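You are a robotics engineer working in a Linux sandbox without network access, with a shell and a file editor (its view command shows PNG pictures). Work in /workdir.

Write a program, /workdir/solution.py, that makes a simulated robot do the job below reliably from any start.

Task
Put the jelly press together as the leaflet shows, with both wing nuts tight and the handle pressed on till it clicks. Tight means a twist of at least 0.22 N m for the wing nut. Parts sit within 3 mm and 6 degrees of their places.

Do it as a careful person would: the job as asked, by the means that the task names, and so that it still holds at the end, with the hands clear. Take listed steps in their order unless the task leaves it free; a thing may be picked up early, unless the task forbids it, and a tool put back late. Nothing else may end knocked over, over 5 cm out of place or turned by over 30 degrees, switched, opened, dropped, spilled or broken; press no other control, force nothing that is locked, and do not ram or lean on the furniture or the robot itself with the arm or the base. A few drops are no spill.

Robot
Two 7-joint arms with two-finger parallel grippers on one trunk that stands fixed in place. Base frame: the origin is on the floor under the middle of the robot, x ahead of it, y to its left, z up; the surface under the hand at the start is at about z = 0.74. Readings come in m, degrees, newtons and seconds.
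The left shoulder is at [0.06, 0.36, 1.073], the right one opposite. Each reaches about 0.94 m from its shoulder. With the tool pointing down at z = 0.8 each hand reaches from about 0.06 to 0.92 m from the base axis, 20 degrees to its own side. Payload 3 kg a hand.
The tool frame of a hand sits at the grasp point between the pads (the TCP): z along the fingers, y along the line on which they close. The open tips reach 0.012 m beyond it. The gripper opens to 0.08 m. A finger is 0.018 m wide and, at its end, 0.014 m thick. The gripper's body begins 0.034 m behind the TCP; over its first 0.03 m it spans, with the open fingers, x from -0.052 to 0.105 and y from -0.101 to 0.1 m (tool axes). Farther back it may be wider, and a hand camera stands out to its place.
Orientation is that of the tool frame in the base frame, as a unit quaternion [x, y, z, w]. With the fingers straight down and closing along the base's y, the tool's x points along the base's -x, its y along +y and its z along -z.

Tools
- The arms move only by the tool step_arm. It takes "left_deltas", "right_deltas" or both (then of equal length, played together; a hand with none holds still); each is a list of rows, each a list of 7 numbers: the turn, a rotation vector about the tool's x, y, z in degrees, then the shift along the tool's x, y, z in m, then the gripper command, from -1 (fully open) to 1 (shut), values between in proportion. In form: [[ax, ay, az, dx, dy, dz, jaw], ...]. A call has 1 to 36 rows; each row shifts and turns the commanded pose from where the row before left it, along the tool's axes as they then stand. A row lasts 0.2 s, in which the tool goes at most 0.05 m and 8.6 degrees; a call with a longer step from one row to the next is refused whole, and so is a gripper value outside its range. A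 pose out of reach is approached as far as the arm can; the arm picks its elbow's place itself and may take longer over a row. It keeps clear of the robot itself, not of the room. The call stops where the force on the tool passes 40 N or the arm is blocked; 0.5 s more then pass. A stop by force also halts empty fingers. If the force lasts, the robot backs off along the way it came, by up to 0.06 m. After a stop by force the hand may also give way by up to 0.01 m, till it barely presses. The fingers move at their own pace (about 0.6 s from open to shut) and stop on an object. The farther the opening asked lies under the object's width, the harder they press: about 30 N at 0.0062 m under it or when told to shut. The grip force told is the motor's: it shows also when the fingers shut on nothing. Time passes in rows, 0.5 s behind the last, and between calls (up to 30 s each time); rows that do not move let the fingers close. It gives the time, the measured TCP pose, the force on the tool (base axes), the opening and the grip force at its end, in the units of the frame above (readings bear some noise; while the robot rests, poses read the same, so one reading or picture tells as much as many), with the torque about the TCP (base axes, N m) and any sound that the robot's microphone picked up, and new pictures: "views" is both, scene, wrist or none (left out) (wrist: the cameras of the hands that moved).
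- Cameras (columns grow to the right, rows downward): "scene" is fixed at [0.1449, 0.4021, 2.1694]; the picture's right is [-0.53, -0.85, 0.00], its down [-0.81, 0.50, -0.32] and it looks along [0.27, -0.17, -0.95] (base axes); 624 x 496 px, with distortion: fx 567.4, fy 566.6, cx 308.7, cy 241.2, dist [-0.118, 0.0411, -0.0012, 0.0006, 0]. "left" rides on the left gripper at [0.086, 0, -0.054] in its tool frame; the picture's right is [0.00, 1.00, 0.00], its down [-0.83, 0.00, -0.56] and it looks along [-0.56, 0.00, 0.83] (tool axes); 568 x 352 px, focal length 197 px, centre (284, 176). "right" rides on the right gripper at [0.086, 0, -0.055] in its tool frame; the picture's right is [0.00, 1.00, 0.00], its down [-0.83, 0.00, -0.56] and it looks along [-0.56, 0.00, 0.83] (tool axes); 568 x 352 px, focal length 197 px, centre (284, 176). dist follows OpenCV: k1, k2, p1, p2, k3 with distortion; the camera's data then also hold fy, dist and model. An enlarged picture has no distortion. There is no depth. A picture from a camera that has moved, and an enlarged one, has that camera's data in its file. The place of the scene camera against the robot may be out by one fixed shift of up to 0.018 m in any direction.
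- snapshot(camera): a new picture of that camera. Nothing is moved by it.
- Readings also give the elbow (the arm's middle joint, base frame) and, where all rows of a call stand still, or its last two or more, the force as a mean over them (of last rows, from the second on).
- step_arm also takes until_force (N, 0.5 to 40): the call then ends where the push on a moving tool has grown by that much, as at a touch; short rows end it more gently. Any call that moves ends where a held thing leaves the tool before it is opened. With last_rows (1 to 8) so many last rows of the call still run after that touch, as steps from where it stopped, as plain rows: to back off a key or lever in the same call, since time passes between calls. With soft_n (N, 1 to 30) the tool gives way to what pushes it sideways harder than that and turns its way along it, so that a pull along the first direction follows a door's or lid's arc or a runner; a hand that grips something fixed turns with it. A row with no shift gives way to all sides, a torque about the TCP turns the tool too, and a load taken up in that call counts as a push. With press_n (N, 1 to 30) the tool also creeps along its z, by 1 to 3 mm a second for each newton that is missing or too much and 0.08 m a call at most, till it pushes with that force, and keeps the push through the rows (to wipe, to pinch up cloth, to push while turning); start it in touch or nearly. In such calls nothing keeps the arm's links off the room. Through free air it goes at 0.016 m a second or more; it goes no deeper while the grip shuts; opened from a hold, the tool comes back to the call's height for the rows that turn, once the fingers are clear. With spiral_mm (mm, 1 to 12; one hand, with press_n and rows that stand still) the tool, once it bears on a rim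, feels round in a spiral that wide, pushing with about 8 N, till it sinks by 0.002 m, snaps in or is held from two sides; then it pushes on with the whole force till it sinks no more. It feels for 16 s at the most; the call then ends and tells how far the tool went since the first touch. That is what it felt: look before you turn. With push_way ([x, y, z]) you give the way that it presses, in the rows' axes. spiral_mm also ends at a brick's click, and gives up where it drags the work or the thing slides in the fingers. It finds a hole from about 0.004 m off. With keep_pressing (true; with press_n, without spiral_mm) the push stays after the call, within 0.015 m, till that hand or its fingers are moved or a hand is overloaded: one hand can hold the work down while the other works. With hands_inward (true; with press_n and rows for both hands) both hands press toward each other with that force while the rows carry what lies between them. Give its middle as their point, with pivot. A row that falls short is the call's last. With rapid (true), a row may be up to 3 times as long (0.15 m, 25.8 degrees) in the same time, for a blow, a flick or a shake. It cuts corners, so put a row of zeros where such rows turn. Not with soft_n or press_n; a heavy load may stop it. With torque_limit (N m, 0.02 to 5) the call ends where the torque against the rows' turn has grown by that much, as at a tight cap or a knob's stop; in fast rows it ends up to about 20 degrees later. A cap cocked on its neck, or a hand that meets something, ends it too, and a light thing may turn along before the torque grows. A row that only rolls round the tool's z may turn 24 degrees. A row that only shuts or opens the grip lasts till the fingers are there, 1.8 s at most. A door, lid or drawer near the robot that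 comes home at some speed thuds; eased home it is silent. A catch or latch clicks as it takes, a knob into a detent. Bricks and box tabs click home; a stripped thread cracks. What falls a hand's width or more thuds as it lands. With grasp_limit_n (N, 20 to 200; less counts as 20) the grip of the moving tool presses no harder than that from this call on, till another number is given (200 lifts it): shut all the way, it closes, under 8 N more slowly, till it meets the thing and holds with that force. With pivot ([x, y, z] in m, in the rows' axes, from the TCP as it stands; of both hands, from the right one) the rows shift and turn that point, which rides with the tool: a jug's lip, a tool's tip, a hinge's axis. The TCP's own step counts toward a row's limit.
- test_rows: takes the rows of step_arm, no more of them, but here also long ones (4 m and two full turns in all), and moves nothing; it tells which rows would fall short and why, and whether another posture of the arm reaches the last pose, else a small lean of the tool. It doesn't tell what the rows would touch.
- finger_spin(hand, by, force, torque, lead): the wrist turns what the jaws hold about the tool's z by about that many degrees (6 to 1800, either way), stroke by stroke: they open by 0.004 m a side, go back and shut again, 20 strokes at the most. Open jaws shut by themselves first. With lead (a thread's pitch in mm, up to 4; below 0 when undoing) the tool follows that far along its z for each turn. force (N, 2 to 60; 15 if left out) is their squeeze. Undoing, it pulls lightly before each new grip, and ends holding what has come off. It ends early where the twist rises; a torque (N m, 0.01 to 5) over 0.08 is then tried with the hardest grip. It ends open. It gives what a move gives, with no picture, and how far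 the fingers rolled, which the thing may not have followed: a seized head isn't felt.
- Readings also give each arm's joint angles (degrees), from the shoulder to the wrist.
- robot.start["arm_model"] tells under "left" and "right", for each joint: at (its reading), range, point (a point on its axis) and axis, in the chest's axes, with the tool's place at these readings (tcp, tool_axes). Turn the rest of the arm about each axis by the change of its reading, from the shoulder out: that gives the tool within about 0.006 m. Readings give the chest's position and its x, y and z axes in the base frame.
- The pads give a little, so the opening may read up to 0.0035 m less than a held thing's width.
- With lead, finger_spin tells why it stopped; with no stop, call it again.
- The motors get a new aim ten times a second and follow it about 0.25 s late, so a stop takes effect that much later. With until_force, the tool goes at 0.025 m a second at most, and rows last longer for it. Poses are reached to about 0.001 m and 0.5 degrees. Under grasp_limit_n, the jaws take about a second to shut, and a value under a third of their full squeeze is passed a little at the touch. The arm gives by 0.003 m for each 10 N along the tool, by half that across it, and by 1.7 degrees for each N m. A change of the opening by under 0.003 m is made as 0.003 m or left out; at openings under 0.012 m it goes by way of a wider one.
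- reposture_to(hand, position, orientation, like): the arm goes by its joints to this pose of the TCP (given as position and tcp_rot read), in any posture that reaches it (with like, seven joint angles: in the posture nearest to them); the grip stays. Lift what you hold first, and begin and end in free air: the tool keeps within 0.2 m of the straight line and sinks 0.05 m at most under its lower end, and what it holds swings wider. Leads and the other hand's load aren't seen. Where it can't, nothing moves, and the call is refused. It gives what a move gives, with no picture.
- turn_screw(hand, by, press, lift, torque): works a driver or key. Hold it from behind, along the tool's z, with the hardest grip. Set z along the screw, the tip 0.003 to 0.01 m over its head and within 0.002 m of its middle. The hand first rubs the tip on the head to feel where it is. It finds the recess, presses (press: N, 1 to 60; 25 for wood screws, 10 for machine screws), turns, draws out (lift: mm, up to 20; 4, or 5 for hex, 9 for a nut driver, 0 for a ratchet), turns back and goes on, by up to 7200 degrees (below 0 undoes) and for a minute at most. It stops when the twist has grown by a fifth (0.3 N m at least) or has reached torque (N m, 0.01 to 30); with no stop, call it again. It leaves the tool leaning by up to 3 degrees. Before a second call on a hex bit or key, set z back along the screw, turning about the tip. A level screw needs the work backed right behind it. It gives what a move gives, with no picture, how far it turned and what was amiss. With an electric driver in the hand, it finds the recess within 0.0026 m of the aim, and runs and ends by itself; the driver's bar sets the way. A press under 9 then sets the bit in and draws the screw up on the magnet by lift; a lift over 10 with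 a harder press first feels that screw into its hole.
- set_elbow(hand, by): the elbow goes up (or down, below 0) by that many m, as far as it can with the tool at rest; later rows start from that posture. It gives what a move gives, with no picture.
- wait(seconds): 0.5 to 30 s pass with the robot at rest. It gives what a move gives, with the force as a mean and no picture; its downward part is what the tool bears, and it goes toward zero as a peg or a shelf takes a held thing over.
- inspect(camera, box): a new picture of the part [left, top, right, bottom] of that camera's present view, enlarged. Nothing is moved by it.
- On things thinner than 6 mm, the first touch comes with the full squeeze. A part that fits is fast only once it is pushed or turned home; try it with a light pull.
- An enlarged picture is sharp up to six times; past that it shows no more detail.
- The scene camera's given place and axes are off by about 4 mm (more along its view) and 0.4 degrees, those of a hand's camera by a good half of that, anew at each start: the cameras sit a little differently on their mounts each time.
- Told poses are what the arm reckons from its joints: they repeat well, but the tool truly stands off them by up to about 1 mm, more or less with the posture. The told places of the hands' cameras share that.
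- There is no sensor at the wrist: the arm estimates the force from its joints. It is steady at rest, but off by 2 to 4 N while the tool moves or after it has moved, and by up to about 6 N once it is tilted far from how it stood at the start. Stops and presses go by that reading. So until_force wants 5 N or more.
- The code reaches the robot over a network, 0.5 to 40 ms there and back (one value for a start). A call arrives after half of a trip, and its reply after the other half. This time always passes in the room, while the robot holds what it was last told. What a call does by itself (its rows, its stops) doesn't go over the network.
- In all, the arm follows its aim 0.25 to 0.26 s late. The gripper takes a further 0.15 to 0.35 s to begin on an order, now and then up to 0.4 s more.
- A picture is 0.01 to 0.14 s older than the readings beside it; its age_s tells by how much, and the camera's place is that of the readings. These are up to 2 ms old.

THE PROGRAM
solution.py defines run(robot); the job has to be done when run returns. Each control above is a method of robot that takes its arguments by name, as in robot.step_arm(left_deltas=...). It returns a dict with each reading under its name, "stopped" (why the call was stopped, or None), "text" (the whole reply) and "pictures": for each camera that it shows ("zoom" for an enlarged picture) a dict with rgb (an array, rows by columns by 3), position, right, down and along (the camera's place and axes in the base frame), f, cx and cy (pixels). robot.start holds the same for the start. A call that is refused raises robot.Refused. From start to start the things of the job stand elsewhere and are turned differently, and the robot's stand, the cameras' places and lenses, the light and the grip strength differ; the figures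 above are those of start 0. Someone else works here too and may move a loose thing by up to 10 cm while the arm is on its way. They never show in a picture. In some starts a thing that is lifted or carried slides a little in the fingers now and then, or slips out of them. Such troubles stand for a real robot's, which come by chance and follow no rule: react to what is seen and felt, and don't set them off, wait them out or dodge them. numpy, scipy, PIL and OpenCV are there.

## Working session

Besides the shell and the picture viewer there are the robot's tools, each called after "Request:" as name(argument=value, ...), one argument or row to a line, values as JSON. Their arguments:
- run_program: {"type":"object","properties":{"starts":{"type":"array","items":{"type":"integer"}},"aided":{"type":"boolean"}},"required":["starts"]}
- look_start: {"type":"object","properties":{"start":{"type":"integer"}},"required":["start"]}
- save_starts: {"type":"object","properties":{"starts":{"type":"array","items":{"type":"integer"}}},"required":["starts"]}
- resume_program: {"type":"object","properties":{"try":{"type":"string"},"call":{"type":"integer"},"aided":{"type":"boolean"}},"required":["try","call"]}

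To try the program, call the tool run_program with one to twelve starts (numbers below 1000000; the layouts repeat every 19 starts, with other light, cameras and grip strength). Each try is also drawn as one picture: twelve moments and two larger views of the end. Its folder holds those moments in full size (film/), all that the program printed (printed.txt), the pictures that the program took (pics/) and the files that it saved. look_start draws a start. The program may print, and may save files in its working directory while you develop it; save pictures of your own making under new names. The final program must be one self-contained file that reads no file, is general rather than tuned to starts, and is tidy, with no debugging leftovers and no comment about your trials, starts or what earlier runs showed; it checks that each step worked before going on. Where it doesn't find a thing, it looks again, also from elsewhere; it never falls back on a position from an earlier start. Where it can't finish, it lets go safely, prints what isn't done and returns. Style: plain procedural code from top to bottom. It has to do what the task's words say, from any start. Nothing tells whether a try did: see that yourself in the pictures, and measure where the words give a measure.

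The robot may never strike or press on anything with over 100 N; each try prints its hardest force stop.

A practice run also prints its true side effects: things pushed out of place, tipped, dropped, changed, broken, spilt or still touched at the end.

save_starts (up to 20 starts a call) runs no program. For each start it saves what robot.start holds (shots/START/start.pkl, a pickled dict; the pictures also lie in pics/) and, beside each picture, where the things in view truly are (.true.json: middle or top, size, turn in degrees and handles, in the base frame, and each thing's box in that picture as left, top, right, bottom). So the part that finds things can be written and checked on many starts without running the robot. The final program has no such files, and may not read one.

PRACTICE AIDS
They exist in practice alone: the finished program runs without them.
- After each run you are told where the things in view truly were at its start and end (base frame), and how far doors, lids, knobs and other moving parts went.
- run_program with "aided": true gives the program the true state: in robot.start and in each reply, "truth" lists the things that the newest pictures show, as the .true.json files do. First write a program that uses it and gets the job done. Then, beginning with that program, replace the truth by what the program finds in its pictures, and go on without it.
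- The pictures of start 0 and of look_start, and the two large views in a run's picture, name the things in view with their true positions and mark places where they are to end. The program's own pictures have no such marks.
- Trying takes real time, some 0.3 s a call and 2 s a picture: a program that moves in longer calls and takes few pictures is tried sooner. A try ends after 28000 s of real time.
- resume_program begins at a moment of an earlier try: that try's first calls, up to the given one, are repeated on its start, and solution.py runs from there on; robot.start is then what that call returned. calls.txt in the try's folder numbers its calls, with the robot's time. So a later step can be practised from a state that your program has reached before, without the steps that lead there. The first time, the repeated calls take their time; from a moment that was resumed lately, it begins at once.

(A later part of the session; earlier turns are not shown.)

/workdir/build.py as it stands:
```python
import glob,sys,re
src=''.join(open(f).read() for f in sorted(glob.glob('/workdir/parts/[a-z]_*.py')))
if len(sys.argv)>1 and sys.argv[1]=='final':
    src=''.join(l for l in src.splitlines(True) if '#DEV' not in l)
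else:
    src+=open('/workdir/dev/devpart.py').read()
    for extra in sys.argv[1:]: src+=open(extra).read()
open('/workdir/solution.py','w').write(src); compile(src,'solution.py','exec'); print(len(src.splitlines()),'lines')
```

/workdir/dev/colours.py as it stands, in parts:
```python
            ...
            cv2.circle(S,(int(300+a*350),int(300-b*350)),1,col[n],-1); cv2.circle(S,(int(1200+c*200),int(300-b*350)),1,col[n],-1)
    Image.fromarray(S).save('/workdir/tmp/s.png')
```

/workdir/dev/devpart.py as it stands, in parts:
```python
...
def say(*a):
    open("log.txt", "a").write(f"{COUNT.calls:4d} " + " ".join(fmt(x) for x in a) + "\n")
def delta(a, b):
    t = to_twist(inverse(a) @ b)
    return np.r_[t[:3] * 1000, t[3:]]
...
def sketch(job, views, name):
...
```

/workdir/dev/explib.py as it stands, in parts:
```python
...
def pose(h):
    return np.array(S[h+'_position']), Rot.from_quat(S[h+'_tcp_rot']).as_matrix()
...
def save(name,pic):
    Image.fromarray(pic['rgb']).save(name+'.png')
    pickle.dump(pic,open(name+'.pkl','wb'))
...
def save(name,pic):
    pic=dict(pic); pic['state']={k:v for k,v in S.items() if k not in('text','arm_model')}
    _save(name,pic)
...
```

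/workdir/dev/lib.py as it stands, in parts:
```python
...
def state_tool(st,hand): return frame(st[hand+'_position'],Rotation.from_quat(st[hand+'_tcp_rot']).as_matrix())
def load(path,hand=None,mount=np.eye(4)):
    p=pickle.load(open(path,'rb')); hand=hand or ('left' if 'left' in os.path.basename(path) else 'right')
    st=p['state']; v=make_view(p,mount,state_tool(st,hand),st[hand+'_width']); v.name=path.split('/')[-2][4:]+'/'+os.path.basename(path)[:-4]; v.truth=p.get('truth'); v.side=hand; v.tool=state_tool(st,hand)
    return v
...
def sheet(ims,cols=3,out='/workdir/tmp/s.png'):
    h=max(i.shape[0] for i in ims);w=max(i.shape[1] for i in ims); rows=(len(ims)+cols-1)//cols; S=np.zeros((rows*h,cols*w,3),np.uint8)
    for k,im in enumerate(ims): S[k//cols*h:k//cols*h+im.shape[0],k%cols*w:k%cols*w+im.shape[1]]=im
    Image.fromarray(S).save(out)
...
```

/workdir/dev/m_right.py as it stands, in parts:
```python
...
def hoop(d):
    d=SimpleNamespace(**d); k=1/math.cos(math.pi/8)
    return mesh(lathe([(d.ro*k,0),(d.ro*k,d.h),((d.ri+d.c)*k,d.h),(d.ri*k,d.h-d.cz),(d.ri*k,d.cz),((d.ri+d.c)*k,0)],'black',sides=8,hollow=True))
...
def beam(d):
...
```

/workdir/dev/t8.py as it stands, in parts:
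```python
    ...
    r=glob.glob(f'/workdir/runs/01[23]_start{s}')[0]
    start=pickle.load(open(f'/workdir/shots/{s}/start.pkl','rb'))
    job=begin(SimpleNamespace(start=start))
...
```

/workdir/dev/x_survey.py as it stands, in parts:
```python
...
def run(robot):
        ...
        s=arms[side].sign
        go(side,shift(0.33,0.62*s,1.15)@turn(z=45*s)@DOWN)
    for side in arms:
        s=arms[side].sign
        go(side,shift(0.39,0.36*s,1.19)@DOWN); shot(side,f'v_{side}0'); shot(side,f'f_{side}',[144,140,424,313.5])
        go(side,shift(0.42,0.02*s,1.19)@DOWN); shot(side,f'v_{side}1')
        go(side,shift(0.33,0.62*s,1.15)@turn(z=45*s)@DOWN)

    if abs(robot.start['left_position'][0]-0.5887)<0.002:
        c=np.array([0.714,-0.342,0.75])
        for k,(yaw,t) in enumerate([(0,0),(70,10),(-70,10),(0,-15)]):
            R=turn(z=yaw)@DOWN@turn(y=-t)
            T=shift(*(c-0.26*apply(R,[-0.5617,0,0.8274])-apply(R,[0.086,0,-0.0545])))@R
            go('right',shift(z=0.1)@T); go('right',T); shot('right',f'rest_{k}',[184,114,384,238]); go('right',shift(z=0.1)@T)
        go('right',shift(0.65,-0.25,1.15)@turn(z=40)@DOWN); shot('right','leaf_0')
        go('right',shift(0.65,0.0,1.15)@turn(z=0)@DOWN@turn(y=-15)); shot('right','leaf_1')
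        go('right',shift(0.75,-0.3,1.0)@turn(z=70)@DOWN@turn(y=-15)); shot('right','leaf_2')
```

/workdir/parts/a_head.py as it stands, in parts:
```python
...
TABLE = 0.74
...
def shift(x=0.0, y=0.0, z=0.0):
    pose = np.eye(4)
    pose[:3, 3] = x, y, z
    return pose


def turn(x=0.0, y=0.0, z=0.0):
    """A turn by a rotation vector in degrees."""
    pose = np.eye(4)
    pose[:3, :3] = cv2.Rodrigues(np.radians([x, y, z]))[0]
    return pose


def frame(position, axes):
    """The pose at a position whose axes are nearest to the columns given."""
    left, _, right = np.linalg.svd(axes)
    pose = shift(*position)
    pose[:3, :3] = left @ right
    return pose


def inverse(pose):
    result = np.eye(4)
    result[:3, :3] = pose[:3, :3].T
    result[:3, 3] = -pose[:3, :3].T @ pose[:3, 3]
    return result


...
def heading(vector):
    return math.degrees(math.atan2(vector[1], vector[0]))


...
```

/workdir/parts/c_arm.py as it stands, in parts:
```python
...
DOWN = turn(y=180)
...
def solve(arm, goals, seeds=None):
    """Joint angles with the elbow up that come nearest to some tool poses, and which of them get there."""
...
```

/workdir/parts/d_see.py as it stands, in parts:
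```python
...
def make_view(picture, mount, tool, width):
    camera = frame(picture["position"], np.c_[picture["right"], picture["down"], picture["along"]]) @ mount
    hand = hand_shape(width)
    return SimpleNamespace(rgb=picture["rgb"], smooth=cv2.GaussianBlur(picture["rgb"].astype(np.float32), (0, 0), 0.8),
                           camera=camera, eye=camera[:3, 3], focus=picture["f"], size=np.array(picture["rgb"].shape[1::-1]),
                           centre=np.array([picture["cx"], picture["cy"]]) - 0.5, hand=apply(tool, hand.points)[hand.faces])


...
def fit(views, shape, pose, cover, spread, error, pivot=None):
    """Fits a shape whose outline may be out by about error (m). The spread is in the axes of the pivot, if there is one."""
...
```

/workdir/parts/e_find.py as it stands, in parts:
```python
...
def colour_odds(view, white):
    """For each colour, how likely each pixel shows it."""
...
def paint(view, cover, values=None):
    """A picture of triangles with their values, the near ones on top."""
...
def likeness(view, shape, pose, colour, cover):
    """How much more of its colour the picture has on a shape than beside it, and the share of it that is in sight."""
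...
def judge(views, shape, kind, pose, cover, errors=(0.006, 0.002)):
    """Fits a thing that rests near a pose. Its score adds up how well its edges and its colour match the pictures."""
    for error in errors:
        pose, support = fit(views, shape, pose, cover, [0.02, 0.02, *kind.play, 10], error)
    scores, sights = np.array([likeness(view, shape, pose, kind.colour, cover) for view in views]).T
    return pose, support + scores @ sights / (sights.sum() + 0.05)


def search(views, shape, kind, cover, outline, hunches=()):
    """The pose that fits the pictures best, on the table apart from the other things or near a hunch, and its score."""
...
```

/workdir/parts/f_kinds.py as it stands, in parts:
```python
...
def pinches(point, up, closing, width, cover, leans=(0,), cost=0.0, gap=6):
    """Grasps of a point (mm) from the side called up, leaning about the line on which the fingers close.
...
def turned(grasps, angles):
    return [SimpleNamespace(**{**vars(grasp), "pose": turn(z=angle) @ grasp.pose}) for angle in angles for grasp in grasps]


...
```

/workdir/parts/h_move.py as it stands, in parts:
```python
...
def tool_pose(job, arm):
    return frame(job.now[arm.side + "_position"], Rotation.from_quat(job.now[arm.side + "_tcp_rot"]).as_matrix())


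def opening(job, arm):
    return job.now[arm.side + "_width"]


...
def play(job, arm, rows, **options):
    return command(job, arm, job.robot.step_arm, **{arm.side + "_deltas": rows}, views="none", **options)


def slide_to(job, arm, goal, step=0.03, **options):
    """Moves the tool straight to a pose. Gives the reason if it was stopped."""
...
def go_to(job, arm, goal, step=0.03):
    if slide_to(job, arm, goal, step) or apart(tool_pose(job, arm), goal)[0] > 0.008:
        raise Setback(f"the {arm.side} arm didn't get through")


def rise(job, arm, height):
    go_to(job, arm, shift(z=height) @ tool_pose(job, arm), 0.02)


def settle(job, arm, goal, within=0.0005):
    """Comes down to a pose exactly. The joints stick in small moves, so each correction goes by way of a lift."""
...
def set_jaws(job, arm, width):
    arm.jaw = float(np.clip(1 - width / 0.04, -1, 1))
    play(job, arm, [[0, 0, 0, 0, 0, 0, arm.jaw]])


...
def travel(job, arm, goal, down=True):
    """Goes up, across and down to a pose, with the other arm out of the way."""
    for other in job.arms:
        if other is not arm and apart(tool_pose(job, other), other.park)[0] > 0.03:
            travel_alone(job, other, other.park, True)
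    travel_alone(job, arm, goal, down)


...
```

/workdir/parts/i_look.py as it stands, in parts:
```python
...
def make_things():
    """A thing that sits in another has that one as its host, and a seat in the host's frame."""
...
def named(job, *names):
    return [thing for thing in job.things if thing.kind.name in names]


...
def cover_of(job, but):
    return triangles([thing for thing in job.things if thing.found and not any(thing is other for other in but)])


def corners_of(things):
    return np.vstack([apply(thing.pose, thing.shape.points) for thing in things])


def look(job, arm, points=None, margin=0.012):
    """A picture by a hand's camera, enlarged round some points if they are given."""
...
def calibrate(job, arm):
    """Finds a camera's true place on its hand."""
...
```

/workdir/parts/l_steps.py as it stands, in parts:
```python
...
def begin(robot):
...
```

```bash
cd /workdir/runs/014_start2; ls | head -20; head -48 log.txt; sed -n 18,48p trace.txt; echo; head -42 ../014_start16/log.txt | tail -28
```

```text
calls.txt
film
film.png
log.txt
p0007.pkl
p0008.pkl
p0010.pkl
p0015.pkl
p0016.pkl
p0018.pkl
p0023.pkl
p0030.pkl
p0033.pkl
p0038.pkl
p0046.pkl
p0056.pkl
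p0058.pkl
p0063.pkl
p0065.pkl
p0072.pkl
   7 left mount (-2.5 2.0 1.5) 1.00
  15 right mount (0.2 -0.8 -5.4) 1.00
  18 search base 1.74 [0.6013 0.2181 0.7399 h1 t0]
  18 search leaflet 1.51 [0.8237 0.2062 0.7411 h-2 t0]
  18 search rack 1.61 [0.4154 -0.1217 0.7397 h11 t0]
  18 search pan 1.51 [0.5435 0.4771 0.7399 h-13 t0]
  18 search beam 1.60 [0.7272 -0.2182 0.7578 h-83 t3]
  18 search rest 1.67 [0.6050 -0.2699 0.7398 h-0 t0]
  18 search ram 1.73 [0.3836 0.4492 0.7403 h1 t0]
  18 search hoop 1.56 [0.5719 -0.1115 0.7399 h36 t0]
  18 search cup 1.67 [0.4202 0.2450 0.7398 h-0 t0]
  18 search handle 1.74 [0.7520 -0.0196 0.7400 h69 t0]
  18 search nut 1.47 [0.3332 -0.3224 0.7489 h120 t90]
  18 search nut 1.42 [0.7141 0.4143 0.7490 h-28 t90]
  18 PLAN cup 1.28 right 54.00 0.00 True [0.4202 0.2450 0.7778 h180 t180]
  23 look_at cup 1.32 (3.1 1.0 -0.6 0.0 -0.1 0.7)
  26 gripped cup 54.00 52.10 (0.7 0.6 -0.2 -0.1 -0.1 -0.1)
  30   load 0.96 (1.2 0.7 -0.3 -0.0 0.1 -0.1)
  30   place 0.96 (2.6 0.0 -0.0 0.0 -0.0 0.1)
  33   load 0.94 (0.2 0.2 0.3 0.1 0.2 -0.1)
  33   place 0.84 (0.1 1.4 -0.5 0.1 -0.0 0.1)
  34   above (0.1 0.0 0.6 -0.3 0.1 -0.1)
  35   down (0.0 0.1 -0.9 0.0 0.2 -0.1) (-1.4 -1.1 5.2)
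  38   place 0.78 (0.0 0.3 0.3 0.1 -0.1 -0.1)
  38   seated 0.93 (-0.6 -0.7 1.1 -0.4 0.5 -0.1)
  38 PLAN pan 0.95 left 3.00 0.00 True [0.5941 0.5304 0.7689 h137 t180]
  46 look_at pan 1.41 (-0.1 1.1 -0.6 0.0 0.0 0.1)
  49 gripped pan 3.00 4.30 (1.2 0.1 -0.1 0.2 0.0 0.1)
  51   STOP stopped in row 6 (left hand): the held thing left the tool; the commanded pose is now the measured one
  65 search pan 1.50 [0.5544 0.4856 0.7400 h-15 t0]
  65 PLAN pan 0.81 left 3.00 0.00 True [0.6066 0.5373 0.7690 h135 t180]
  72 look_at pan 1.41 (0.2 1.4 -0.9 0.0 -0.0 0.3)
  75 gripped pan 3.00 4.30 (0.3 0.4 -0.1 0.2 0.2 0.1)
  77   STOP stopped in row 7 (left hand): the held thing left the tool; the commanded pose is now the measured one
  91 search pan 1.52 [0.5768 0.5016 0.7401 h-29 t0]
  91 PLAN pan 0.53 left 3.00 0.00 True [0.6275 0.5549 0.7690 h136 t180]
  98 look_at pan 1.40 (-0.3 2.0 -0.8 0.0 0.0 0.0)
 101 gripped pan 3.00 3.80 (0.5 0.4 -0.3 0.2 0.0 0.3)
 103   STOP stopped in row 7 (left hand): the held thing left the tool; the commanded pose is now the measured one
 117 search pan 1.51 [0.5979 0.5264 0.7401 h-17 t0]
 117 PLAN pan 0.49 left 3.00 0.00 True [0.6190 0.5968 0.7691 h163 t180]
 124 look_at pan 1.48 (0.5 2.0 -0.8 0.0 0.0 0.7)
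 127 gripped pan 3.00 2.70 (-0.2 0.7 -0.4 0.0 -0.1 -0.2)
 130   STOP stopped (left hand): the held thing left the tool; the commanded pose is now the measured one
 144 search pan 1.47 [0.6172 0.6446 0.7400 h-38 t0]
 144 PLAN pan 0.68 left 3.00 0.00 True [0.6623 0.7027 0.7689 h142 t180]
 151 look_at pan 1.36 (-1.0 1.5 -0.9 0.0 -0.0 -0.4)
 156 gripped pan 3.00 2.70 (-0.1 0.3 -0.9 -0.2 -0.1 0.0)
  25 t52 right 7 {'until_force': 8} [0.4229 0.2470 0.7773 h-179 t180] w65.9 g0.1 F(1.4 -0.9 1.7) T[0.36, 0.04, -0.08] q[59, 51, 0, 86, 0, 43, 59] 
  26 t53 right 1  [0.4225 0.2466 0.7773 h-179 t180] w52.1 g30.4 F(1.1 -0.3 2.5) T[0.28, 0.09, 0.08] q[59, 51, 0, 86, 0, 43, 59] 
  27 t55 right 5  [0.4229 0.2463 0.7970 h-179 t180] w52.1 g30.1 F(1.4 -1.6 -0.4) T[0.35, 0.19, -0.13] q[59, 48, 0, 87, 0, 44, 59] 
  28 t58 right 12  [0.4231 0.2461 1.0176 h-179 t180] w52.1 g30.2 F(0.6 -1.8 -1.2) T[0.28, 0.12, -0.2] q[58, 31, 1, 82, -1, 67, 59] 
  29 t60 right swing  [0.6021 0.0999 1.0179 h-120 t180] w52.1 g29.6 F(0.0 0.4 -1.6) T[0.11, 0.0, -0.11] q[39, 32, 1, 81, -1, 67, -20] 
  31 t62 right 1  [0.6062 0.1004 1.0176 h-119 t179] w52.1 g29.7 F(-1.7 -1.2 -0.4) T[0.19, -0.22, -0.03] q[39, 32, 1, 80, -1, 67, -21] 
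  32 t64 right 7  [0.6049 0.1012 0.8190 h-119 t179] w52.1 g30.6 F(0.2 0.8 1.5) T[0.21, 0.15, -0.06] q[39, 47, 2, 86, -2, 46, -20] 
  34 t65 right 3  [0.6060 0.1019 0.7979 h-119 t179] w52.1 g29.7 F(0.4 0.1 0.5) T[0.05, 0.07, 0.17] q[38, 50, 2, 85, -2, 45, -20] 
  35 t66 right 5 {'until_force': 8} [0.6060 0.1020 0.7884 h-119 t180] w52.1 g30.4 F(-1.4 -1.1 5.2) T[0.11, 0.05, -0.06] q[40, 51, 1, 84, 0, 45, -20] 
  36 t68 right 1  [0.6059 0.1020 0.7884 h-119 t180] w65.9 g0.1 F(-0.2 -0.2 0.4) T[0.21, -0.04, -0.07] q[40, 51, 1, 84, 0, 45, -20] 
  37 t69 right 4  [0.6054 0.1018 0.8450 h-119 t180] w65.9 g0.0 F(0.7 -1.7 1.0) T[0.38, 0.0, -0.01] q[40, 45, 1, 86, -1, 49, -20] 
  39 t71 left 1  [0.3303 0.6195 1.1502 h-135 t180] w11.3 g0.0 F(-0.9 -0.9 0.2) T[0.09, -0.1, 0.11] q[-43, -34, -1, 139, -1, 74, 2] 
  40 t73 right 2  [0.6061 0.1017 0.8718 h-119 t180] w65.9 g0.1 F(0.6 -0.2 -1.0) T[0.11, 0.17, -0.06] q[39, 42, 1, 86, -1, 52, -20] 
  41 t75 right swing  [0.6336 -0.3785 1.0742 h-172 t180] w65.9 g0.1 F(1.6 -0.3 1.3) T[0.23, 0.21, -0.05] q[0, 4, -2, 113, 0, 63, -10] 
  42 t77 right swing  [0.3307 -0.6199 1.1499 h135 t180] w65.9 g0.1 F(0.1 0.5 0.1) T[0.21, 0.2, -0.11] q[-42, -33, -1, 139, 0, 74, 2] 
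  43 t79 left swing  [0.4831 0.6112 1.0360 h-179 t180] w11.3 g0.0 F(-0.4 -0.4 -0.4) T[0.08, -0.04, 0.11] q[-30, -7, 0, 132, 0, 55, -30] 
  44 t80 left swing  [0.5949 0.5297 0.8720 h137 t180] w11.3 g0.0 F(-0.7 0.2 1.1) T[-0.07, -0.15, 0.09] q[-18, 20, 0, 125, 0, 36, -61] 
  45 t82 left 2  [0.5939 0.5308 0.8398 h137 t180] w11.3 g0.1 F(0.5 0.6 0.5) T[-0.12, 0.05, 0.05] q[-18, 23, 0, 125, 0, 31, -61] 
  47 t84 left 5  [0.5937 0.5316 0.7957 h137 t180] w11.3 g0.1 F(-0.8 0.0 0.2) T[-0.05, 0.03, 0.14] q[-18, 29, 0, 124, 0, 26, -61] 
  48 t86 left 7 {'until_force': 8} [0.5932 0.5323 0.7683 h137 t180] w11.3 g0.5 F(-0.5 0.3 2.1) T[-0.11, -0.02, 0.19] q[-18, 33, 0, 123, 0, 24, -61] 
  49 t87 left 1  [0.5933 0.5325 0.7684 h137 t180] w4.3 g29.8 F(0.3 0.9 0.6) T[-0.08, -0.04, 0.19] q[-18, 33, 0, 123, 0, 24, -61] 
  50 t88 left 4  [0.5936 0.5319 0.7883 h137 t180] w5.1 g30.1 F(-0.3 0.8 -5.0) T[0.09, -0.1, 0.05] q[-18, 30, 0, 124, 0, 26, -61] 
  51 t90 left 12  [0.5936 0.5319 0.8898 h136 t179] w0.0 g21.5 F(-0.4 0.9 -1.1) T[-0.19, -0.05, 0.05] q[-19, 17, 1, 125, 0, 38, -61] stopped in row 6 (left hand): the held thing left the tool; the commanded pose is now the measured one
  52 t91 left 2  [0.5930 0.5319 0.9294 h136 t179] w0.0 g21.4 F(0.6 0.3 -0.7) T[-0.05, 0.04, 0.12] q[-19, 13, 1, 124, 0, 43, -62] 
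  53 t93 left 1  [0.5930 0.5320 0.9295 h136 t179] w79.4 g0.1 F(0.5 0.2 -0.3) T[-0.05, 0.01, 0.14] q[-19, 13, 1, 124, 0, 43, -62] 
  54 t94 left swing  [0.5223 0.4328 1.0911 h158 t180] w79.4 g0.1 F(-0.3 0.5 0.6) T[-0.06, -0.06, 0.06] q[-9, -14, 0, 132, 0, 63, -31] 
  55 t96 left swing  [0.3895 0.3602 1.1904 h180 t180] w79.4 g0.0 F(0.4 0.1 -0.3) T[-0.07, 0.04, 0.14] q[0, -42, 0, 139, 0, 83, 0] 
  57 t98 left swing  [0.4204 0.0198 1.1898 h180 t180] w79.4 g0.0 F(-1.8 0.5 -0.2) T[-0.21, -0.11, 0.02] q[42, -12, 2, 114, 0, 78, 43] 
  59 t100 right 1  [0.3299 -0.6207 1.1499 h135 t180] w79.9 g0.0 F(-0.2 -0.9 -0.8) T[0.34, -0.09, -0.29] q[-42, -33, -1, 139, 0, 74, 2] 
  60 t102 left swing  [0.4941 0.3626 1.1761 h-157 t180] w79.4 g0.1 F(-1.5 0.1 0.5) T[0.08, -0.19, 0.05] q[0, -22, 0, 127, 0, 76, 22] 
  61 t104 left swing  [0.3299 0.6203 1.1505 h-135 t180] w79.4 g0.0 F(0.2 1.1 -0.4) T[-0.11, 0.11, 0.09] q[-42, -33, -1, 139, -1, 74, 2] 

  18 PLAN cup 1.15 left 54.00 0.25 True [0.5126 0.3517 0.7803 h-179 t165]
  24 look_at cup 1.17 (2.2 -1.5 -1.3 0.0 -0.2 1.8)
  24   again 1.16 (2.3 -1.5 -1.4 0.0 -0.3 0.2)
  27 gripped cup 54.00 53.20 (0.2 0.2 -0.6 0.1 0.3 -0.2)
  32   load 0.89 (-1.9 0.8 -0.4 0.1 0.0 0.4)
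  32   place 0.86 (3.6 -3.3 -0.5 0.0 -0.0 0.2)
  35   load 0.89 (0.1 0.4 -0.1 -0.0 0.3 -0.1)
  35   place 0.79 (-0.1 0.9 -0.0 -0.0 -0.0 0.0)
  38   above (0.1 0.5 -0.4 -0.2 -0.1 -0.2)
  39   STOP stopped in row 5 (left hand): the force on the tool changed by as much as was asked; the commanded pose now lies on the row's line, as far along as the tool got
  39   down (-0.8 0.5 0.1 0.0 0.0 -0.0) (-0.3 0.6 0.0)
  42   place 0.86 (-0.1 0.3 -0.0 -0.1 -0.0 0.0)
  42   seated 0.98 (0.5 -0.4 -0.6 0.0 -0.4 0.2)
  42 PLAN pan 0.77 left 3.00 0.00 True [0.7437 0.3091 0.7698 h105 t180]
  47 look_at pan 1.06 (4.9 1.5 -1.2 0.2 -0.1 0.3)
  47   again 1.07 (4.9 1.5 -1.2 0.3 -0.2 0.3)
  48   wide 1.06 [0.6741 0.2858 0.7396 h-90 t0]
  62 search rest 1.06 [0.6336 -0.4617 0.7399 h152 t0]
  62 PLAN pan 0.77 left 3.00 0.00 True [0.7437 0.3091 0.7698 h105 t180]
  69 look_at pan 1.06 (5.0 1.6 -1.1 0.2 -0.1 0.3)
  69   again 1.06 (5.0 1.6 -1.1 0.3 -0.1 0.3)
  70   wide 1.06 [0.6740 0.2855 0.7398 h-90 t0]
  84 search rest 1.06 [0.6324 -0.4607 0.7400 h153 t0]
  84 PLAN pan 0.77 left 3.00 0.00 True [0.7437 0.3091 0.7698 h105 t180]
  91 look_at pan 1.07 (4.8 1.6 -1.3 0.2 -0.1 0.3)
  91   again 1.07 (4.8 1.6 -1.3 0.3 -0.1 0.3)
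  92   wide 0.36 [1.1416 0.2654 0.7400 h-132 t0]
 106 search rest 1.07 [0.6320 -0.4612 0.7400 h153 t0]
```

```bash
cd /workdir && cat > dev/show.py <<'E'
import sys,glob,pickle,cv2,numpy as np
from PIL import Image
# show.py run cols scale items... ; item: number (sketch) or pNUMBER (raw)
r=glob.glob('/workdir/runs/'+sys.argv[1]+'*')[0]; cols=int(sys.argv[2]); sc=float(sys.argv[3]); ims=[]
for a in sys.argv[4:]:
    if a[0]=='p': im=cv2.resize(pickle.load(open(f'{r}/p{int(a[1:]):04d}.pkl','rb'))['rgb'],None,fx=1.5,fy=1.5,interpolation=cv2.INTER_CUBIC); cv2.putText(im,a,(3,14),0,0.5,(255,255,0)); ims.append(im)
    elif a.isdigit(): ims.append(np.array(Image.open(glob.glob(f'{r}/s{int(a):04d}_*')[0])))
    else: ims+=[np.array(Image.open(f).convert('RGB')) for f in sorted(glob.glob(f'{r}/{a}'))]
ims=[cv2.resize(i,None,fx=sc,fy=sc,interpolation=cv2.INTER_AREA) for i in ims]
h=max(i.shape[0] for i in ims);w=max(i.shape[1] for i in ims); rows=(len(ims)+cols-1)//cols; S=np.zeros((rows*h,cols*w,3),np.uint8)
for k,im in enumerate(ims): S[k//cols*h:k//cols*h+im.shape[0],k%cols*w:k%cols*w+im.shape[1]]=im
Image.fromarray(S).save('/workdir/tmp/s.png')
E
python dev/show.py 014_start2 2 0.9 p46 46 p98 33; grep -n "^  5[01] " runs/014_start2/texts.txt | cut -c1-900
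```

```text
760:  50 clock: 88.5
780:  51 clock: 90.3
```

View /workdir/tmp/s.png

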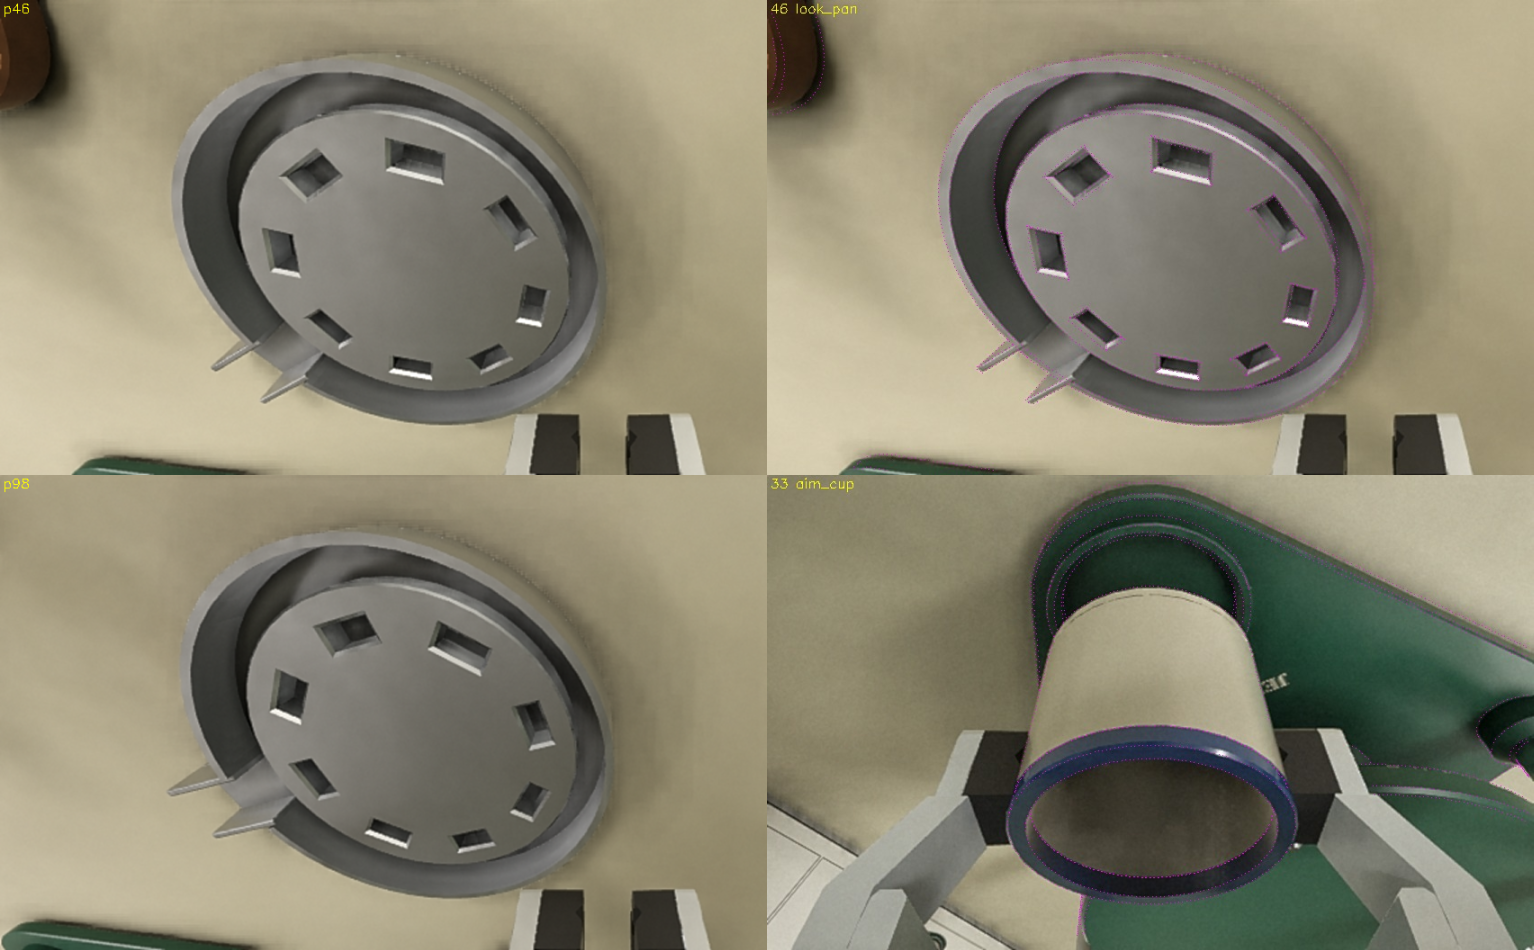

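```bash
cd /workdir && cat > dev/mkquick.py <<'E'
import pickle,glob,numpy as np
L={}
for f in glob.glob('/workdir/tmp/lay*.pkl'):
    s=int(f.split('lay')[1][:-4]); o,P=pickle.load(open(f,'rb')); st=pickle.load(open(f'/workdir/shots/{s}/start.pkl','rb'))
    L[s]=(st['left_position'],np.round(o,3).tolist(),[np.round(p,4).tolist() if fo else None for p,fo in P])
open('/workdir/dev/quick.py','w').write('\nLAYS='+repr(L)+'''
def quick(robot):
    job=begin(robot)
    s=min(LAYS,key=lambda s:np.linalg.norm(np.array(LAYS[s][0])-robot.start['left_position']))
    job.outline=np.array(LAYS[s][1]); job.number=s
    for t,p in zip(job.things,LAYS[s][2]):
        if p: t.pose,t.found=frame(np.array(p)[:3,3],np.array(p)[:3,:3]),True
    for arm in job.arms:
        rise(job,arm,1.17-tool_pose(job,arm)[2,3])
    for arm in job.arms:
        travel(job,arm,shift(0.39,0.36*arm.sign,1.19)@DOWN); calibrate(job,arm)
    return job
def weigh(job,arm,label):
    r=job.robot.wait(seconds=1); job.now.update(r); say(label,r[arm.side+'_mean force'],r[arm.side+'_torque'][0]*100,r[arm.side+'_torque'][1]*100,'w',opening(job,arm)*1000,'g',r[arm.side+'_grip_force'])
''')
E
python dev/mkquick.py; cat > dev/x_pan.py <<'E'
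def run(robot):
    job=quick(robot); arm=job.arms[0]; pan,=named(job,'pan'); x,y,z=np.eye(3)
    def attempt(label,grasp,limit=None,deeper=0):
        set_jaws(job,arm,grasp.opening)
        travel(job,arm,shift(z=0.07)@pan.pose@grasp.pose)
        v=look(job,arm,corners_of([pan]),0.03); pan.pose,sc=search([v],pan.shape,pan.kind,cover_of(job,[pan]),job.outline,[pan.pose])
        goal=pan.pose@grasp.pose
        settle(job,arm,shift(z=0.028)@goal)
        slide_to(job,arm,shift(z=-deeper)@goal,0.003,until_force=8); say(label,'down',delta(goal,tool_pose(job,arm)))
        if deeper and job.now['stopped']: go_to(job,arm,shift(z=0.001)@tool_pose(job,arm))
        weigh(job,arm,'before')
        arm.jaw=1.0; play(job,arm,[[0,0,0,0,0,0,1]],**({'grasp_limit_n':limit} if limit else {})); weigh(job,arm,'shut')
        grip=inverse(tool_pose(job,arm))@pan.pose
        for k in range(3):
            slide_to(job,arm,shift(z=0.012)@tool_pose(job,arm),0.004); weigh(job,arm,'lift')
            pan.pose=tool_pose(job,arm)@grip; v=look(job,arm,corners_of([pan]),0.03)
            pan.pose,sup=fit([v],pan.shape,pan.pose,cover_of(job,[pan]),[.003,.003,.003,8,8,3],0.008,tool_pose(job,arm)); grip=inverse(tool_pose(job,arm))@pan.pose
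            say('  pan',pan.pose,sup); sketch(job,[v],label)
        slide_to(job,arm,goal,0.004,until_force=10); set_jaws(job,arm,grasp.opening); rise(job,arm,0.06)
        pan.pose=shift(*pan.pose[:2,3],TABLE)@turn(z=heading(pan.pose[:,0]))
    rim=turned(pinches((73.5,0,20.5),z,-x,3,3.5,gap=4),[60])[0]
    attempt('limit70',rim,70)
    attempt('limit199',rim,199)
    attempt('deep',rim,200,0.012)
    attempt('spout',pinches((0,-85,12),z,x,26.4,9)[0],200)
E
python build.py dev/quick.py dev/x_pan.py
```

```text
1353 lines
```

Request:
run_program(
  starts=[16],
  aided=true,
)

```text
start 16: the program ran to its end; ended at 142 s after 107 calls; force stops 0; side effects: none; picture: runs/015_start16/film.png
truly, at the start (base frame, m): press base middle [0.508, 0.035, 0.852], turned -69.0 degrees; juice cup middle [0.513, 0.35, 0.763], turned 99.0 degrees; juice pan middle [0.659, 0.289, 0.752], turned -90.0 degrees; oak stave middle [0.398, -0.185, 0.794], turned -5.0 degrees; oak stave middle [0.393, -0.247, 0.794], turned -5.0 degrees; oak stave middle [0.387, -0.309, 0.794], turned -5.0 degrees; oak stave middle [0.382, -0.371, 0.794], turned -5.0 degrees; oak stave middle [0.458, -0.191, 0.794], turned -5.0 degrees; oak stave middle [0.453, -0.253, 0.794], turned -5.0 degrees; oak stave middle [0.447, -0.314, 0.794], turned -5.0 degrees; oak stave middle [0.441, -0.376, 0.794], turned -5.0 degrees; basket hoop middle [0.596, -0.253, 0.748], turned -87.0 degrees; press ram middle [0.407, 0.265, 0.788], turned 175.0 degrees; cross beam middle [0.631, -0.464, 0.793], turned -27.0 degrees; wing nut middle [0.82, 0.452, 0.749], turned -99.0 degrees; wing nut middle [0.708, -0.097, 0.749], turned -19.0 degrees
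truly, at the end (base frame, m): press base middle [0.508, 0.035, 0.852], turned -69.0 degrees; juice cup middle [0.513, 0.35, 0.763], turned 99.0 degrees; juice pan middle [0.661, 0.288, 0.752], turned -92.0 degrees; oak stave middle [0.393, -0.247, 0.794], turned -5.0 degrees; oak stave middle [0.387, -0.309, 0.794], turned -5.0 degrees; oak stave middle [0.382, -0.371, 0.794], turned -5.0 degrees; oak stave middle [0.458, -0.191, 0.794], turned -5.0 degrees; oak stave middle [0.453, -0.253, 0.794], turned -5.0 degrees; oak stave middle [0.447, -0.314, 0.794], turned -5.0 degrees; oak stave middle [0.441, -0.376, 0.794], turned -5.0 degrees; basket hoop middle [0.596, -0.253, 0.748], turned -87.0 degrees; press ram middle [0.407, 0.265, 0.788], turned 175.0 degrees; cross beam middle [0.631, -0.464, 0.793], turned -27.0 degrees; wing nut middle [0.82, 0.452, 0.749], turned -99.0 degrees; wing nut middle [0.708, -0.097, 0.749], turned -19.0 degrees; press handle middle [0.775, -0.292, 0.754], turned 58.0 degrees
```

```bash
cd /workdir; cat runs/015_start16/log.txt
```

```text
   6 left mount (1.3 -1.2 1.0) 1.00
   9 right mount (-1.5 0.7 -4.1) 1.00
  17 limit70 down (-0.3 0.4 -0.4 -0.0 0.0 0.2)
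  17 before (0.7 0.4 0.1) -4.00 16.00 w 10.50 g 0.10
  18 shut (0.1 -0.5 0.2) -11.00 19.00 w 4.60 g 33.00
  19 lift (0.6 -0.1 -5.0) -8.00 -7.00 w 4.60 g 32.80
  20   pan [0.6738 0.2886 0.7471 h-91 t4] 0.92
  21 lift (-0.1 -0.6 -4.4) -4.00 -8.00 w 5.30 g 32.90
  22   pan [0.6757 0.2882 0.7538 h-91 t8] 0.95
  23 lift (-1.1 -0.1 -3.8) -6.00 -23.00 w 5.60 g 32.40
  24   pan [0.6778 0.2866 0.7609 h-91 t13] 0.93
  36 limit199 down (-0.9 -0.7 -0.1 0.3 -0.0 0.2)
  36 before (-0.3 0.3 1.1) 0.00 19.00 w 11.20 g 0.10
  37 shut (-1.5 0.1 0.1) -9.00 33.00 w 4.60 g 33.30
  38 lift (-0.1 0.3 -4.1) -2.00 -14.00 w 4.60 g 33.30
  39   pan [0.6747 0.2891 0.7473 h-92 t4] 0.91
  40 lift (0.2 0.4 -4.4) -15.00 -3.00 w 4.90 g 32.90
  41   pan [0.6771 0.2884 0.7538 h-92 t8] 0.92
  42 lift (-1.2 0.6 -5.0) -19.00 -20.00 w 5.60 g 33.20
  43   pan [0.6790 0.2873 0.7606 h-92 t12] 0.93
  55   STOP stopped in row 13 (left hand): the force on the tool changed by as much as was asked; the commanded pose now lies on the row's line, as far along as the tool got
  55 deep down (-0.4 -0.4 0.4 0.0 -0.3 0.1)
  56 before (0.7 -0.4 0.4) 5.00 29.00 w 11.50 g 0.00
  57 shut (0.4 -0.7 0.6) -6.00 35.00 w 4.60 g 33.10
  58 lift (-0.4 -0.2 -4.2) -5.00 -9.00 w 4.60 g 33.20
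  59   pan [0.6750 0.2890 0.7469 h-92 t4] 0.92
  60 lift (-0.2 -1.9 -3.8) 4.00 -10.00 w 5.30 g 32.90
  61   pan [0.6772 0.2871 0.7534 h-92 t8] 0.94
  62 lift (-0.4 -0.3 -5.0) -14.00 -5.00 w 5.60 g 32.90
  63   pan [0.6787 0.2852 0.7604 h-92 t13] 0.92
  77 spout down (0.8 -0.1 -0.1 -0.0 0.1 -0.1)
  77 before (-0.2 0.1 -0.6) 9.00 6.00 w 38.10 g 0.00
  78 shut (-0.0 0.3 0.0) -35.00 -13.00 w 26.20 g 33.30
  79 lift (0.2 0.1 -5.4) 3.00 56.00 w 26.20 g 33.40
  80   pan [0.6727 0.2868 0.7522 h-91 t1] 0.83
  81 lift (-0.2 0.0 -4.6) 1.00 36.00 w 26.20 g 33.20
  82   pan [0.6725 0.2867 0.7639 h-91 t1] 0.84
  83 lift (-0.5 -0.9 -5.2) 23.00 38.00 w 26.20 g 33.40
  84   pan [0.6730 0.2867 0.7753 h-91 t0] 0.84
```

```bash
cd /workdir && cat > dev/x_pan.py <<'E'
def run(robot):
    job=quick(robot); x,y,z=np.eye(3)
    def attempt(label,arm,pan,grasp,limits=(200,),lift=0.03):
        set_jaws(job,arm,grasp.opening)
        tw=min(pan.kind.twins,key=lambda tw:(not solve(arm,(pan.pose@tw@grasp.pose)[None])[1][0])+abs(solve(arm,(pan.pose@tw@grasp.pose)[None])[0][0,6])/400); pan.pose=pan.pose@tw
        travel(job,arm,shift(z=0.07)@pan.pose@grasp.pose)
        v=look(job,arm,corners_of([pan]),0.03); pan.pose,sc=judge([v],pan.shape,pan.kind,pan.pose,cover_of(job,[pan])); sketch(job,[v],label); say(label,sc); rest=pan.pose
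        goal=pan.pose@grasp.pose
        settle(job,arm,shift(z=0.028)@goal)
        slide_to(job,arm,goal,0.003,until_force=8); say(label,'down',delta(goal,tool_pose(job,arm)))
        weigh(job,arm,'before')
        arm.jaw=1.0; play(job,arm,[[0,0,0,0,0,0,1]],grasp_limit_n=200); weigh(job,arm,'shut')
        grip=inverse(tool_pose(job,arm))@pan.pose
        slide_to(job,arm,shift(z=lift)@tool_pose(job,arm),0.006)
        for limit in limits:
            play(job,arm,[[0,0,0,0,0,0,1]],grasp_limit_n=limit)
            if limit==200:
                for k in (1,-1): slide_to(job,arm,shift(z=0.06*k)@tool_pose(job,arm),0.03)
            robot.wait(seconds=4); weigh(job,arm,'lift')
            pan.pose=tool_pose(job,arm)@grip; v=look(job,arm,corners_of([pan]),0.03)
            pan.pose,sup=fit([v],pan.shape,pan.pose,cover_of(job,[pan]),[.003,.003,.003,8,15,3],0.008,tool_pose(job,arm)); say('  in hand',limit,delta(inverse(grip),inverse(pan.pose)@tool_pose(job,arm)),sup); grip=inverse(tool_pose(job,arm))@pan.pose
            sketch(job,[v],label)
        slide_to(job,arm,goal,0.004,until_force=10); set_jaws(job,arm,grasp.opening); rise(job,arm,0.06)
        pan.pose=rest
    L,R=job.arms; pan,=named(job,'pan'); hoop,=named(job,'hoop'); beam,=named(job,'beam')
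    attempt('spout92',L,pan,pinches((0,-92,12),z,x,26.4,9)[0],(200,26,20))
    attempt('spout86high',L,pan,pinches((0,-85,12),z,-x,26.4,0)[0],(200,26,20))
    attempt('hoop',R,hoop,[g for g in hoop.kind.grasps if g.cost==0][0],(200,26,20))
    attempt('beam',R,beam,beam.kind.grasps[1],(200,26,20))
E
python build.py dev/quick.py dev/x_pan.py
```

```text
1357 lines
```

Request:
run_program(
  starts=[17],
  aided=true,
)

```text
start 17: the program ran to its end; ended at 205 s after 129 calls; force stops 0; side effects: none; picture: runs/016_start17/film.png
truly, at the start (base frame, m): press base middle [0.513, 0.002, 0.852], turned -89.0 degrees; juice cup middle [0.357, 0.456, 0.763], turned -105.0 degrees; juice pan middle [0.566, 0.226, 0.752], turned -99.0 degrees; oak stave middle [0.31, -0.179, 0.794], turned 1.0 degrees; oak stave middle [0.311, -0.241, 0.794], turned 1.0 degrees; oak stave middle [0.313, -0.303, 0.794], turned 1.0 degrees; oak stave middle [0.314, -0.365, 0.794], turned 1.0 degrees; oak stave middle [0.37, -0.178, 0.794], turned 1.0 degrees; oak stave middle [0.371, -0.24, 0.794], turned 1.0 degrees; oak stave middle [0.373, -0.302, 0.794], turned 1.0 degrees; oak stave middle [0.374, -0.363, 0.794], turned 1.0 degrees; basket hoop middle [0.526, -0.246, 0.748], turned -59.0 degrees; press ram middle [0.57, 0.449, 0.788], turned -52.0 degrees; cross beam middle [0.732, -0.538, 0.757], turned -163.0 degrees; wing nut middle [0.396, 0.168, 0.749], turned 101.0 degrees; wing nut middle [0.703, -0.069, 0.749], turned 108.0 degrees
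truly, at the end (base frame, m): press base middle [0.513, 0.002, 0.852], turned -89.0 degrees; juice cup middle [0.357, 0.456, 0.763], turned -105.0 degrees; juice pan middle [0.568, 0.224, 0.752], turned -100.0 degrees; oak stave middle [0.31, -0.179, 0.794], turned 1.0 degrees; oak stave middle [0.311, -0.241, 0.794], turned 1.0 degrees; oak stave middle [0.313, -0.303, 0.794], turned 1.0 degrees; oak stave middle [0.314, -0.365, 0.794], turned 1.0 degrees; oak stave middle [0.37, -0.178, 0.794], turned 1.0 degrees; oak stave middle [0.371, -0.24, 0.794], turned 1.0 degrees; oak stave middle [0.373, -0.302, 0.794], turned 1.0 degrees; oak stave middle [0.374, -0.363, 0.794], turned 1.0 degrees; basket hoop middle [0.527, -0.246, 0.748], turned -59.0 degrees; press ram middle [0.57, 0.449, 0.788], turned -52.0 degrees; cross beam middle [0.731, -0.537, 0.757], turned -163.0 degrees; wing nut middle [0.396, 0.168, 0.749], turned 101.0 degrees; wing nut middle [0.703, -0.069, 0.749], turned 108.0 degrees
```

```bash
cd /workdir; cat runs/016_start17/log.txt
```

```text
   5 left mount (0.8 0.7 4.9) 0.98
   8 right mount (-0.2 -0.5 2.1) 1.00
  14 spout92 1.37
  16 spout92 down (-0.5 0.2 -0.0 0.3 -0.1 0.1)
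  16 before (-1.1 -0.2 0.7) 5.00 -1.00 w 38.20 g 0.10
  17 shut (-1.4 0.4 1.3) -40.00 -41.00 w 26.20 g 41.50
  21 lift (-0.5 -0.3 -3.0) 13.00 37.00 w 26.20 g 41.40
  22   in hand 200 (0.1 -1.2 0.1 0.1 -0.3 -0.0) 0.85
  23 lift (-0.4 -0.5 -2.2) 5.00 2.00 w 26.40 g 24.50
  24   in hand 26 (-0.2 0.1 -0.3 0.0 10.7 -0.1) 0.88
  25 lift (-0.4 -0.3 -2.0) 3.00 -1.00 w 26.40 g 20.30
  26   in hand 20 (0.0 0.0 0.1 -0.0 0.1 -0.0) 0.88
  34 spout86high 1.34
  36 spout86high down (0.1 0.2 -0.5 0.1 -0.1 0.0)
  36 before (-1.5 1.1 0.5) -15.00 -17.00 w 38.40 g 0.10
  37 shut (-2.0 1.2 1.2) -1.00 -5.00 w 26.20 g 41.50
  41 lift (-0.6 0.5 -4.3) -3.00 33.00 w 26.20 g 40.70
  42   in hand 200 (-0.2 -0.1 -0.4 0.2 0.4 -0.1) 0.85
  43 lift (-0.7 0.4 -3.9) -4.00 17.00 w 26.20 g 24.70
  44   in hand 26 (1.5 0.3 -0.8 1.2 -7.2 -0.3) 0.54
  45 lift (-0.6 0.5 -3.6) -6.00 13.00 w 26.20 g 19.70
  46   in hand 20 (0.8 -0.3 0.5 -1.4 -3.9 0.5) 0.85
  57 hoop 1.15
  63 hoop down (-0.3 0.0 -0.1 0.1 0.1 -0.1)
  63 before (-0.3 -0.8 -0.0) 2.00 -26.00 w 10.90 g 0.10
  64 shut (-0.3 -0.8 0.0) -8.00 -24.00 w 2.60 g 41.00
  68 lift (-0.9 -0.3 -2.1) 12.00 -1.00 w 2.60 g 41.10
  69   in hand 200 (0.7 0.2 0.4 0.9 -0.0 0.2) 0.87
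  70 lift (-0.9 -0.3 -2.1) 17.00 3.00 w 2.70 g 25.20
  71   in hand 26 (-0.0 0.1 0.1 0.3 0.0 -0.0) 0.87
  72 lift (-1.0 -0.5 -2.0) 16.00 1.00 w 2.70 g 20.40
  73   in hand 20 (-0.3 0.1 -0.1 0.1 -0.1 0.1) 0.86
  82 beam 1.60
  84 beam down (-0.0 0.2 0.4 -0.1 0.0 0.0)
  84 before (0.0 0.0 -0.7) 19.00 -20.00 w 20.60 g 0.10
  85 shut (-0.1 0.0 -0.6) 18.00 -19.00 w 9.00 g 41.10
  89 lift (0.2 0.8 -4.8) -10.00 -4.00 w 8.80 g 41.20
  90   in hand 200 (-0.8 0.2 -1.9 0.8 3.5 0.1) 0.96
  91 lift (0.4 0.6 -4.9) -8.00 2.00 w 9.00 g 24.50
  92   in hand 26 (-0.2 -0.2 -1.2 -0.3 9.7 -0.1) 0.93
  93 lift (0.5 0.4 -4.2) -16.00 4.00 w 9.00 g 20.20
  94   in hand 20 (0.2 0.3 -0.1 -0.1 -0.1 0.0) 0.92
```

```bash
cd /workdir/dev && cat >> lib.py <<'E'
def loadp(path):
    """a picture saved by the dev run, with the things as the program then believed them"""
    p=pickle.load(open(path,'rb')); st=p['state']; h=p['side']
    v=make_view(p,p['mount'],state_tool(st,h),st[h+'_width']); v.name=path.split('/')[-2]+'/'+os.path.basename(path)[:-4]; v.tool=state_tool(st,h); v.white=p['white']
    job=SimpleNamespace(things=make_things(),arms=[])
    for t,(n,pose,found,host,seat,held) in zip(job.things,p['things']):
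        t.pose,t.found,t.seat,t.held=pose,found,seat,held; t.host=named(job,host)[0] if host else None
    if v.white is not None: v.odds=colour_odds(v,v.white)
    return v,job
PAL={"table":(200,200,200),"green":(0,160,0),"grey":(90,90,140),"paper":(255,255,255),"blue":(0,0,255),"wood":(255,170,60),"black":(60,60,60),"brown":(140,60,0),"brass":(255,255,0),"red":(255,0,0)}
def oddsim(v): return sum(v.odds[k][...,None]*np.array(c) for k,c in PAL.items()).astype(np.uint8)
E
cat > t9.py <<'E'
from lib import *
ims=[]
for f,n in [('014_start16/p0047','pan'),('014_start16/p0024','cup'),('016_start17/p0057','hoop'),('014_start2/p0023','cup')]:
    v,job=loadp(f'/workdir/runs/{f}.pkl'); t=named(job,n)[0]; cover=cover_of(job,[t])
    P,sc=judge([v],t.shape,t.kind,t.pose,cover); l0=likeness(v,t.shape,P,t.kind.colour,cover)[0]; a=oddsim(v)
    bare=paint(v,np.vstack([cover_of(job,[]),v.hand]))==0; w=np.median(v.smooth[bare],0); v.odds=colour_odds(v,w)
    print(n,round(sc-l0,2),round(l0,2),round(likeness(v,t.shape,P,t.kind.colour,cover)[0],2),v.white.round(),w.round())
    ims+=[v.rgb,a,oddsim(v)]
sheet([cv2.resize(i,None,fx=.8,fy=.8) for i in ims],3)
E
python t9.py
```

```text
pan 0.89 0.17 0.21 [124. 116.  90.] [124. 115.  90.]
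cup 0.94 0.23 0.26 [124. 116.  90.] [160. 149. 118.]
hoop 0.82 0.33 0.32 [155. 148. 125.] [149. 143. 119.]
cup 0.92 0.4 0.42 [166. 160. 132.] [148. 141. 116.]
```

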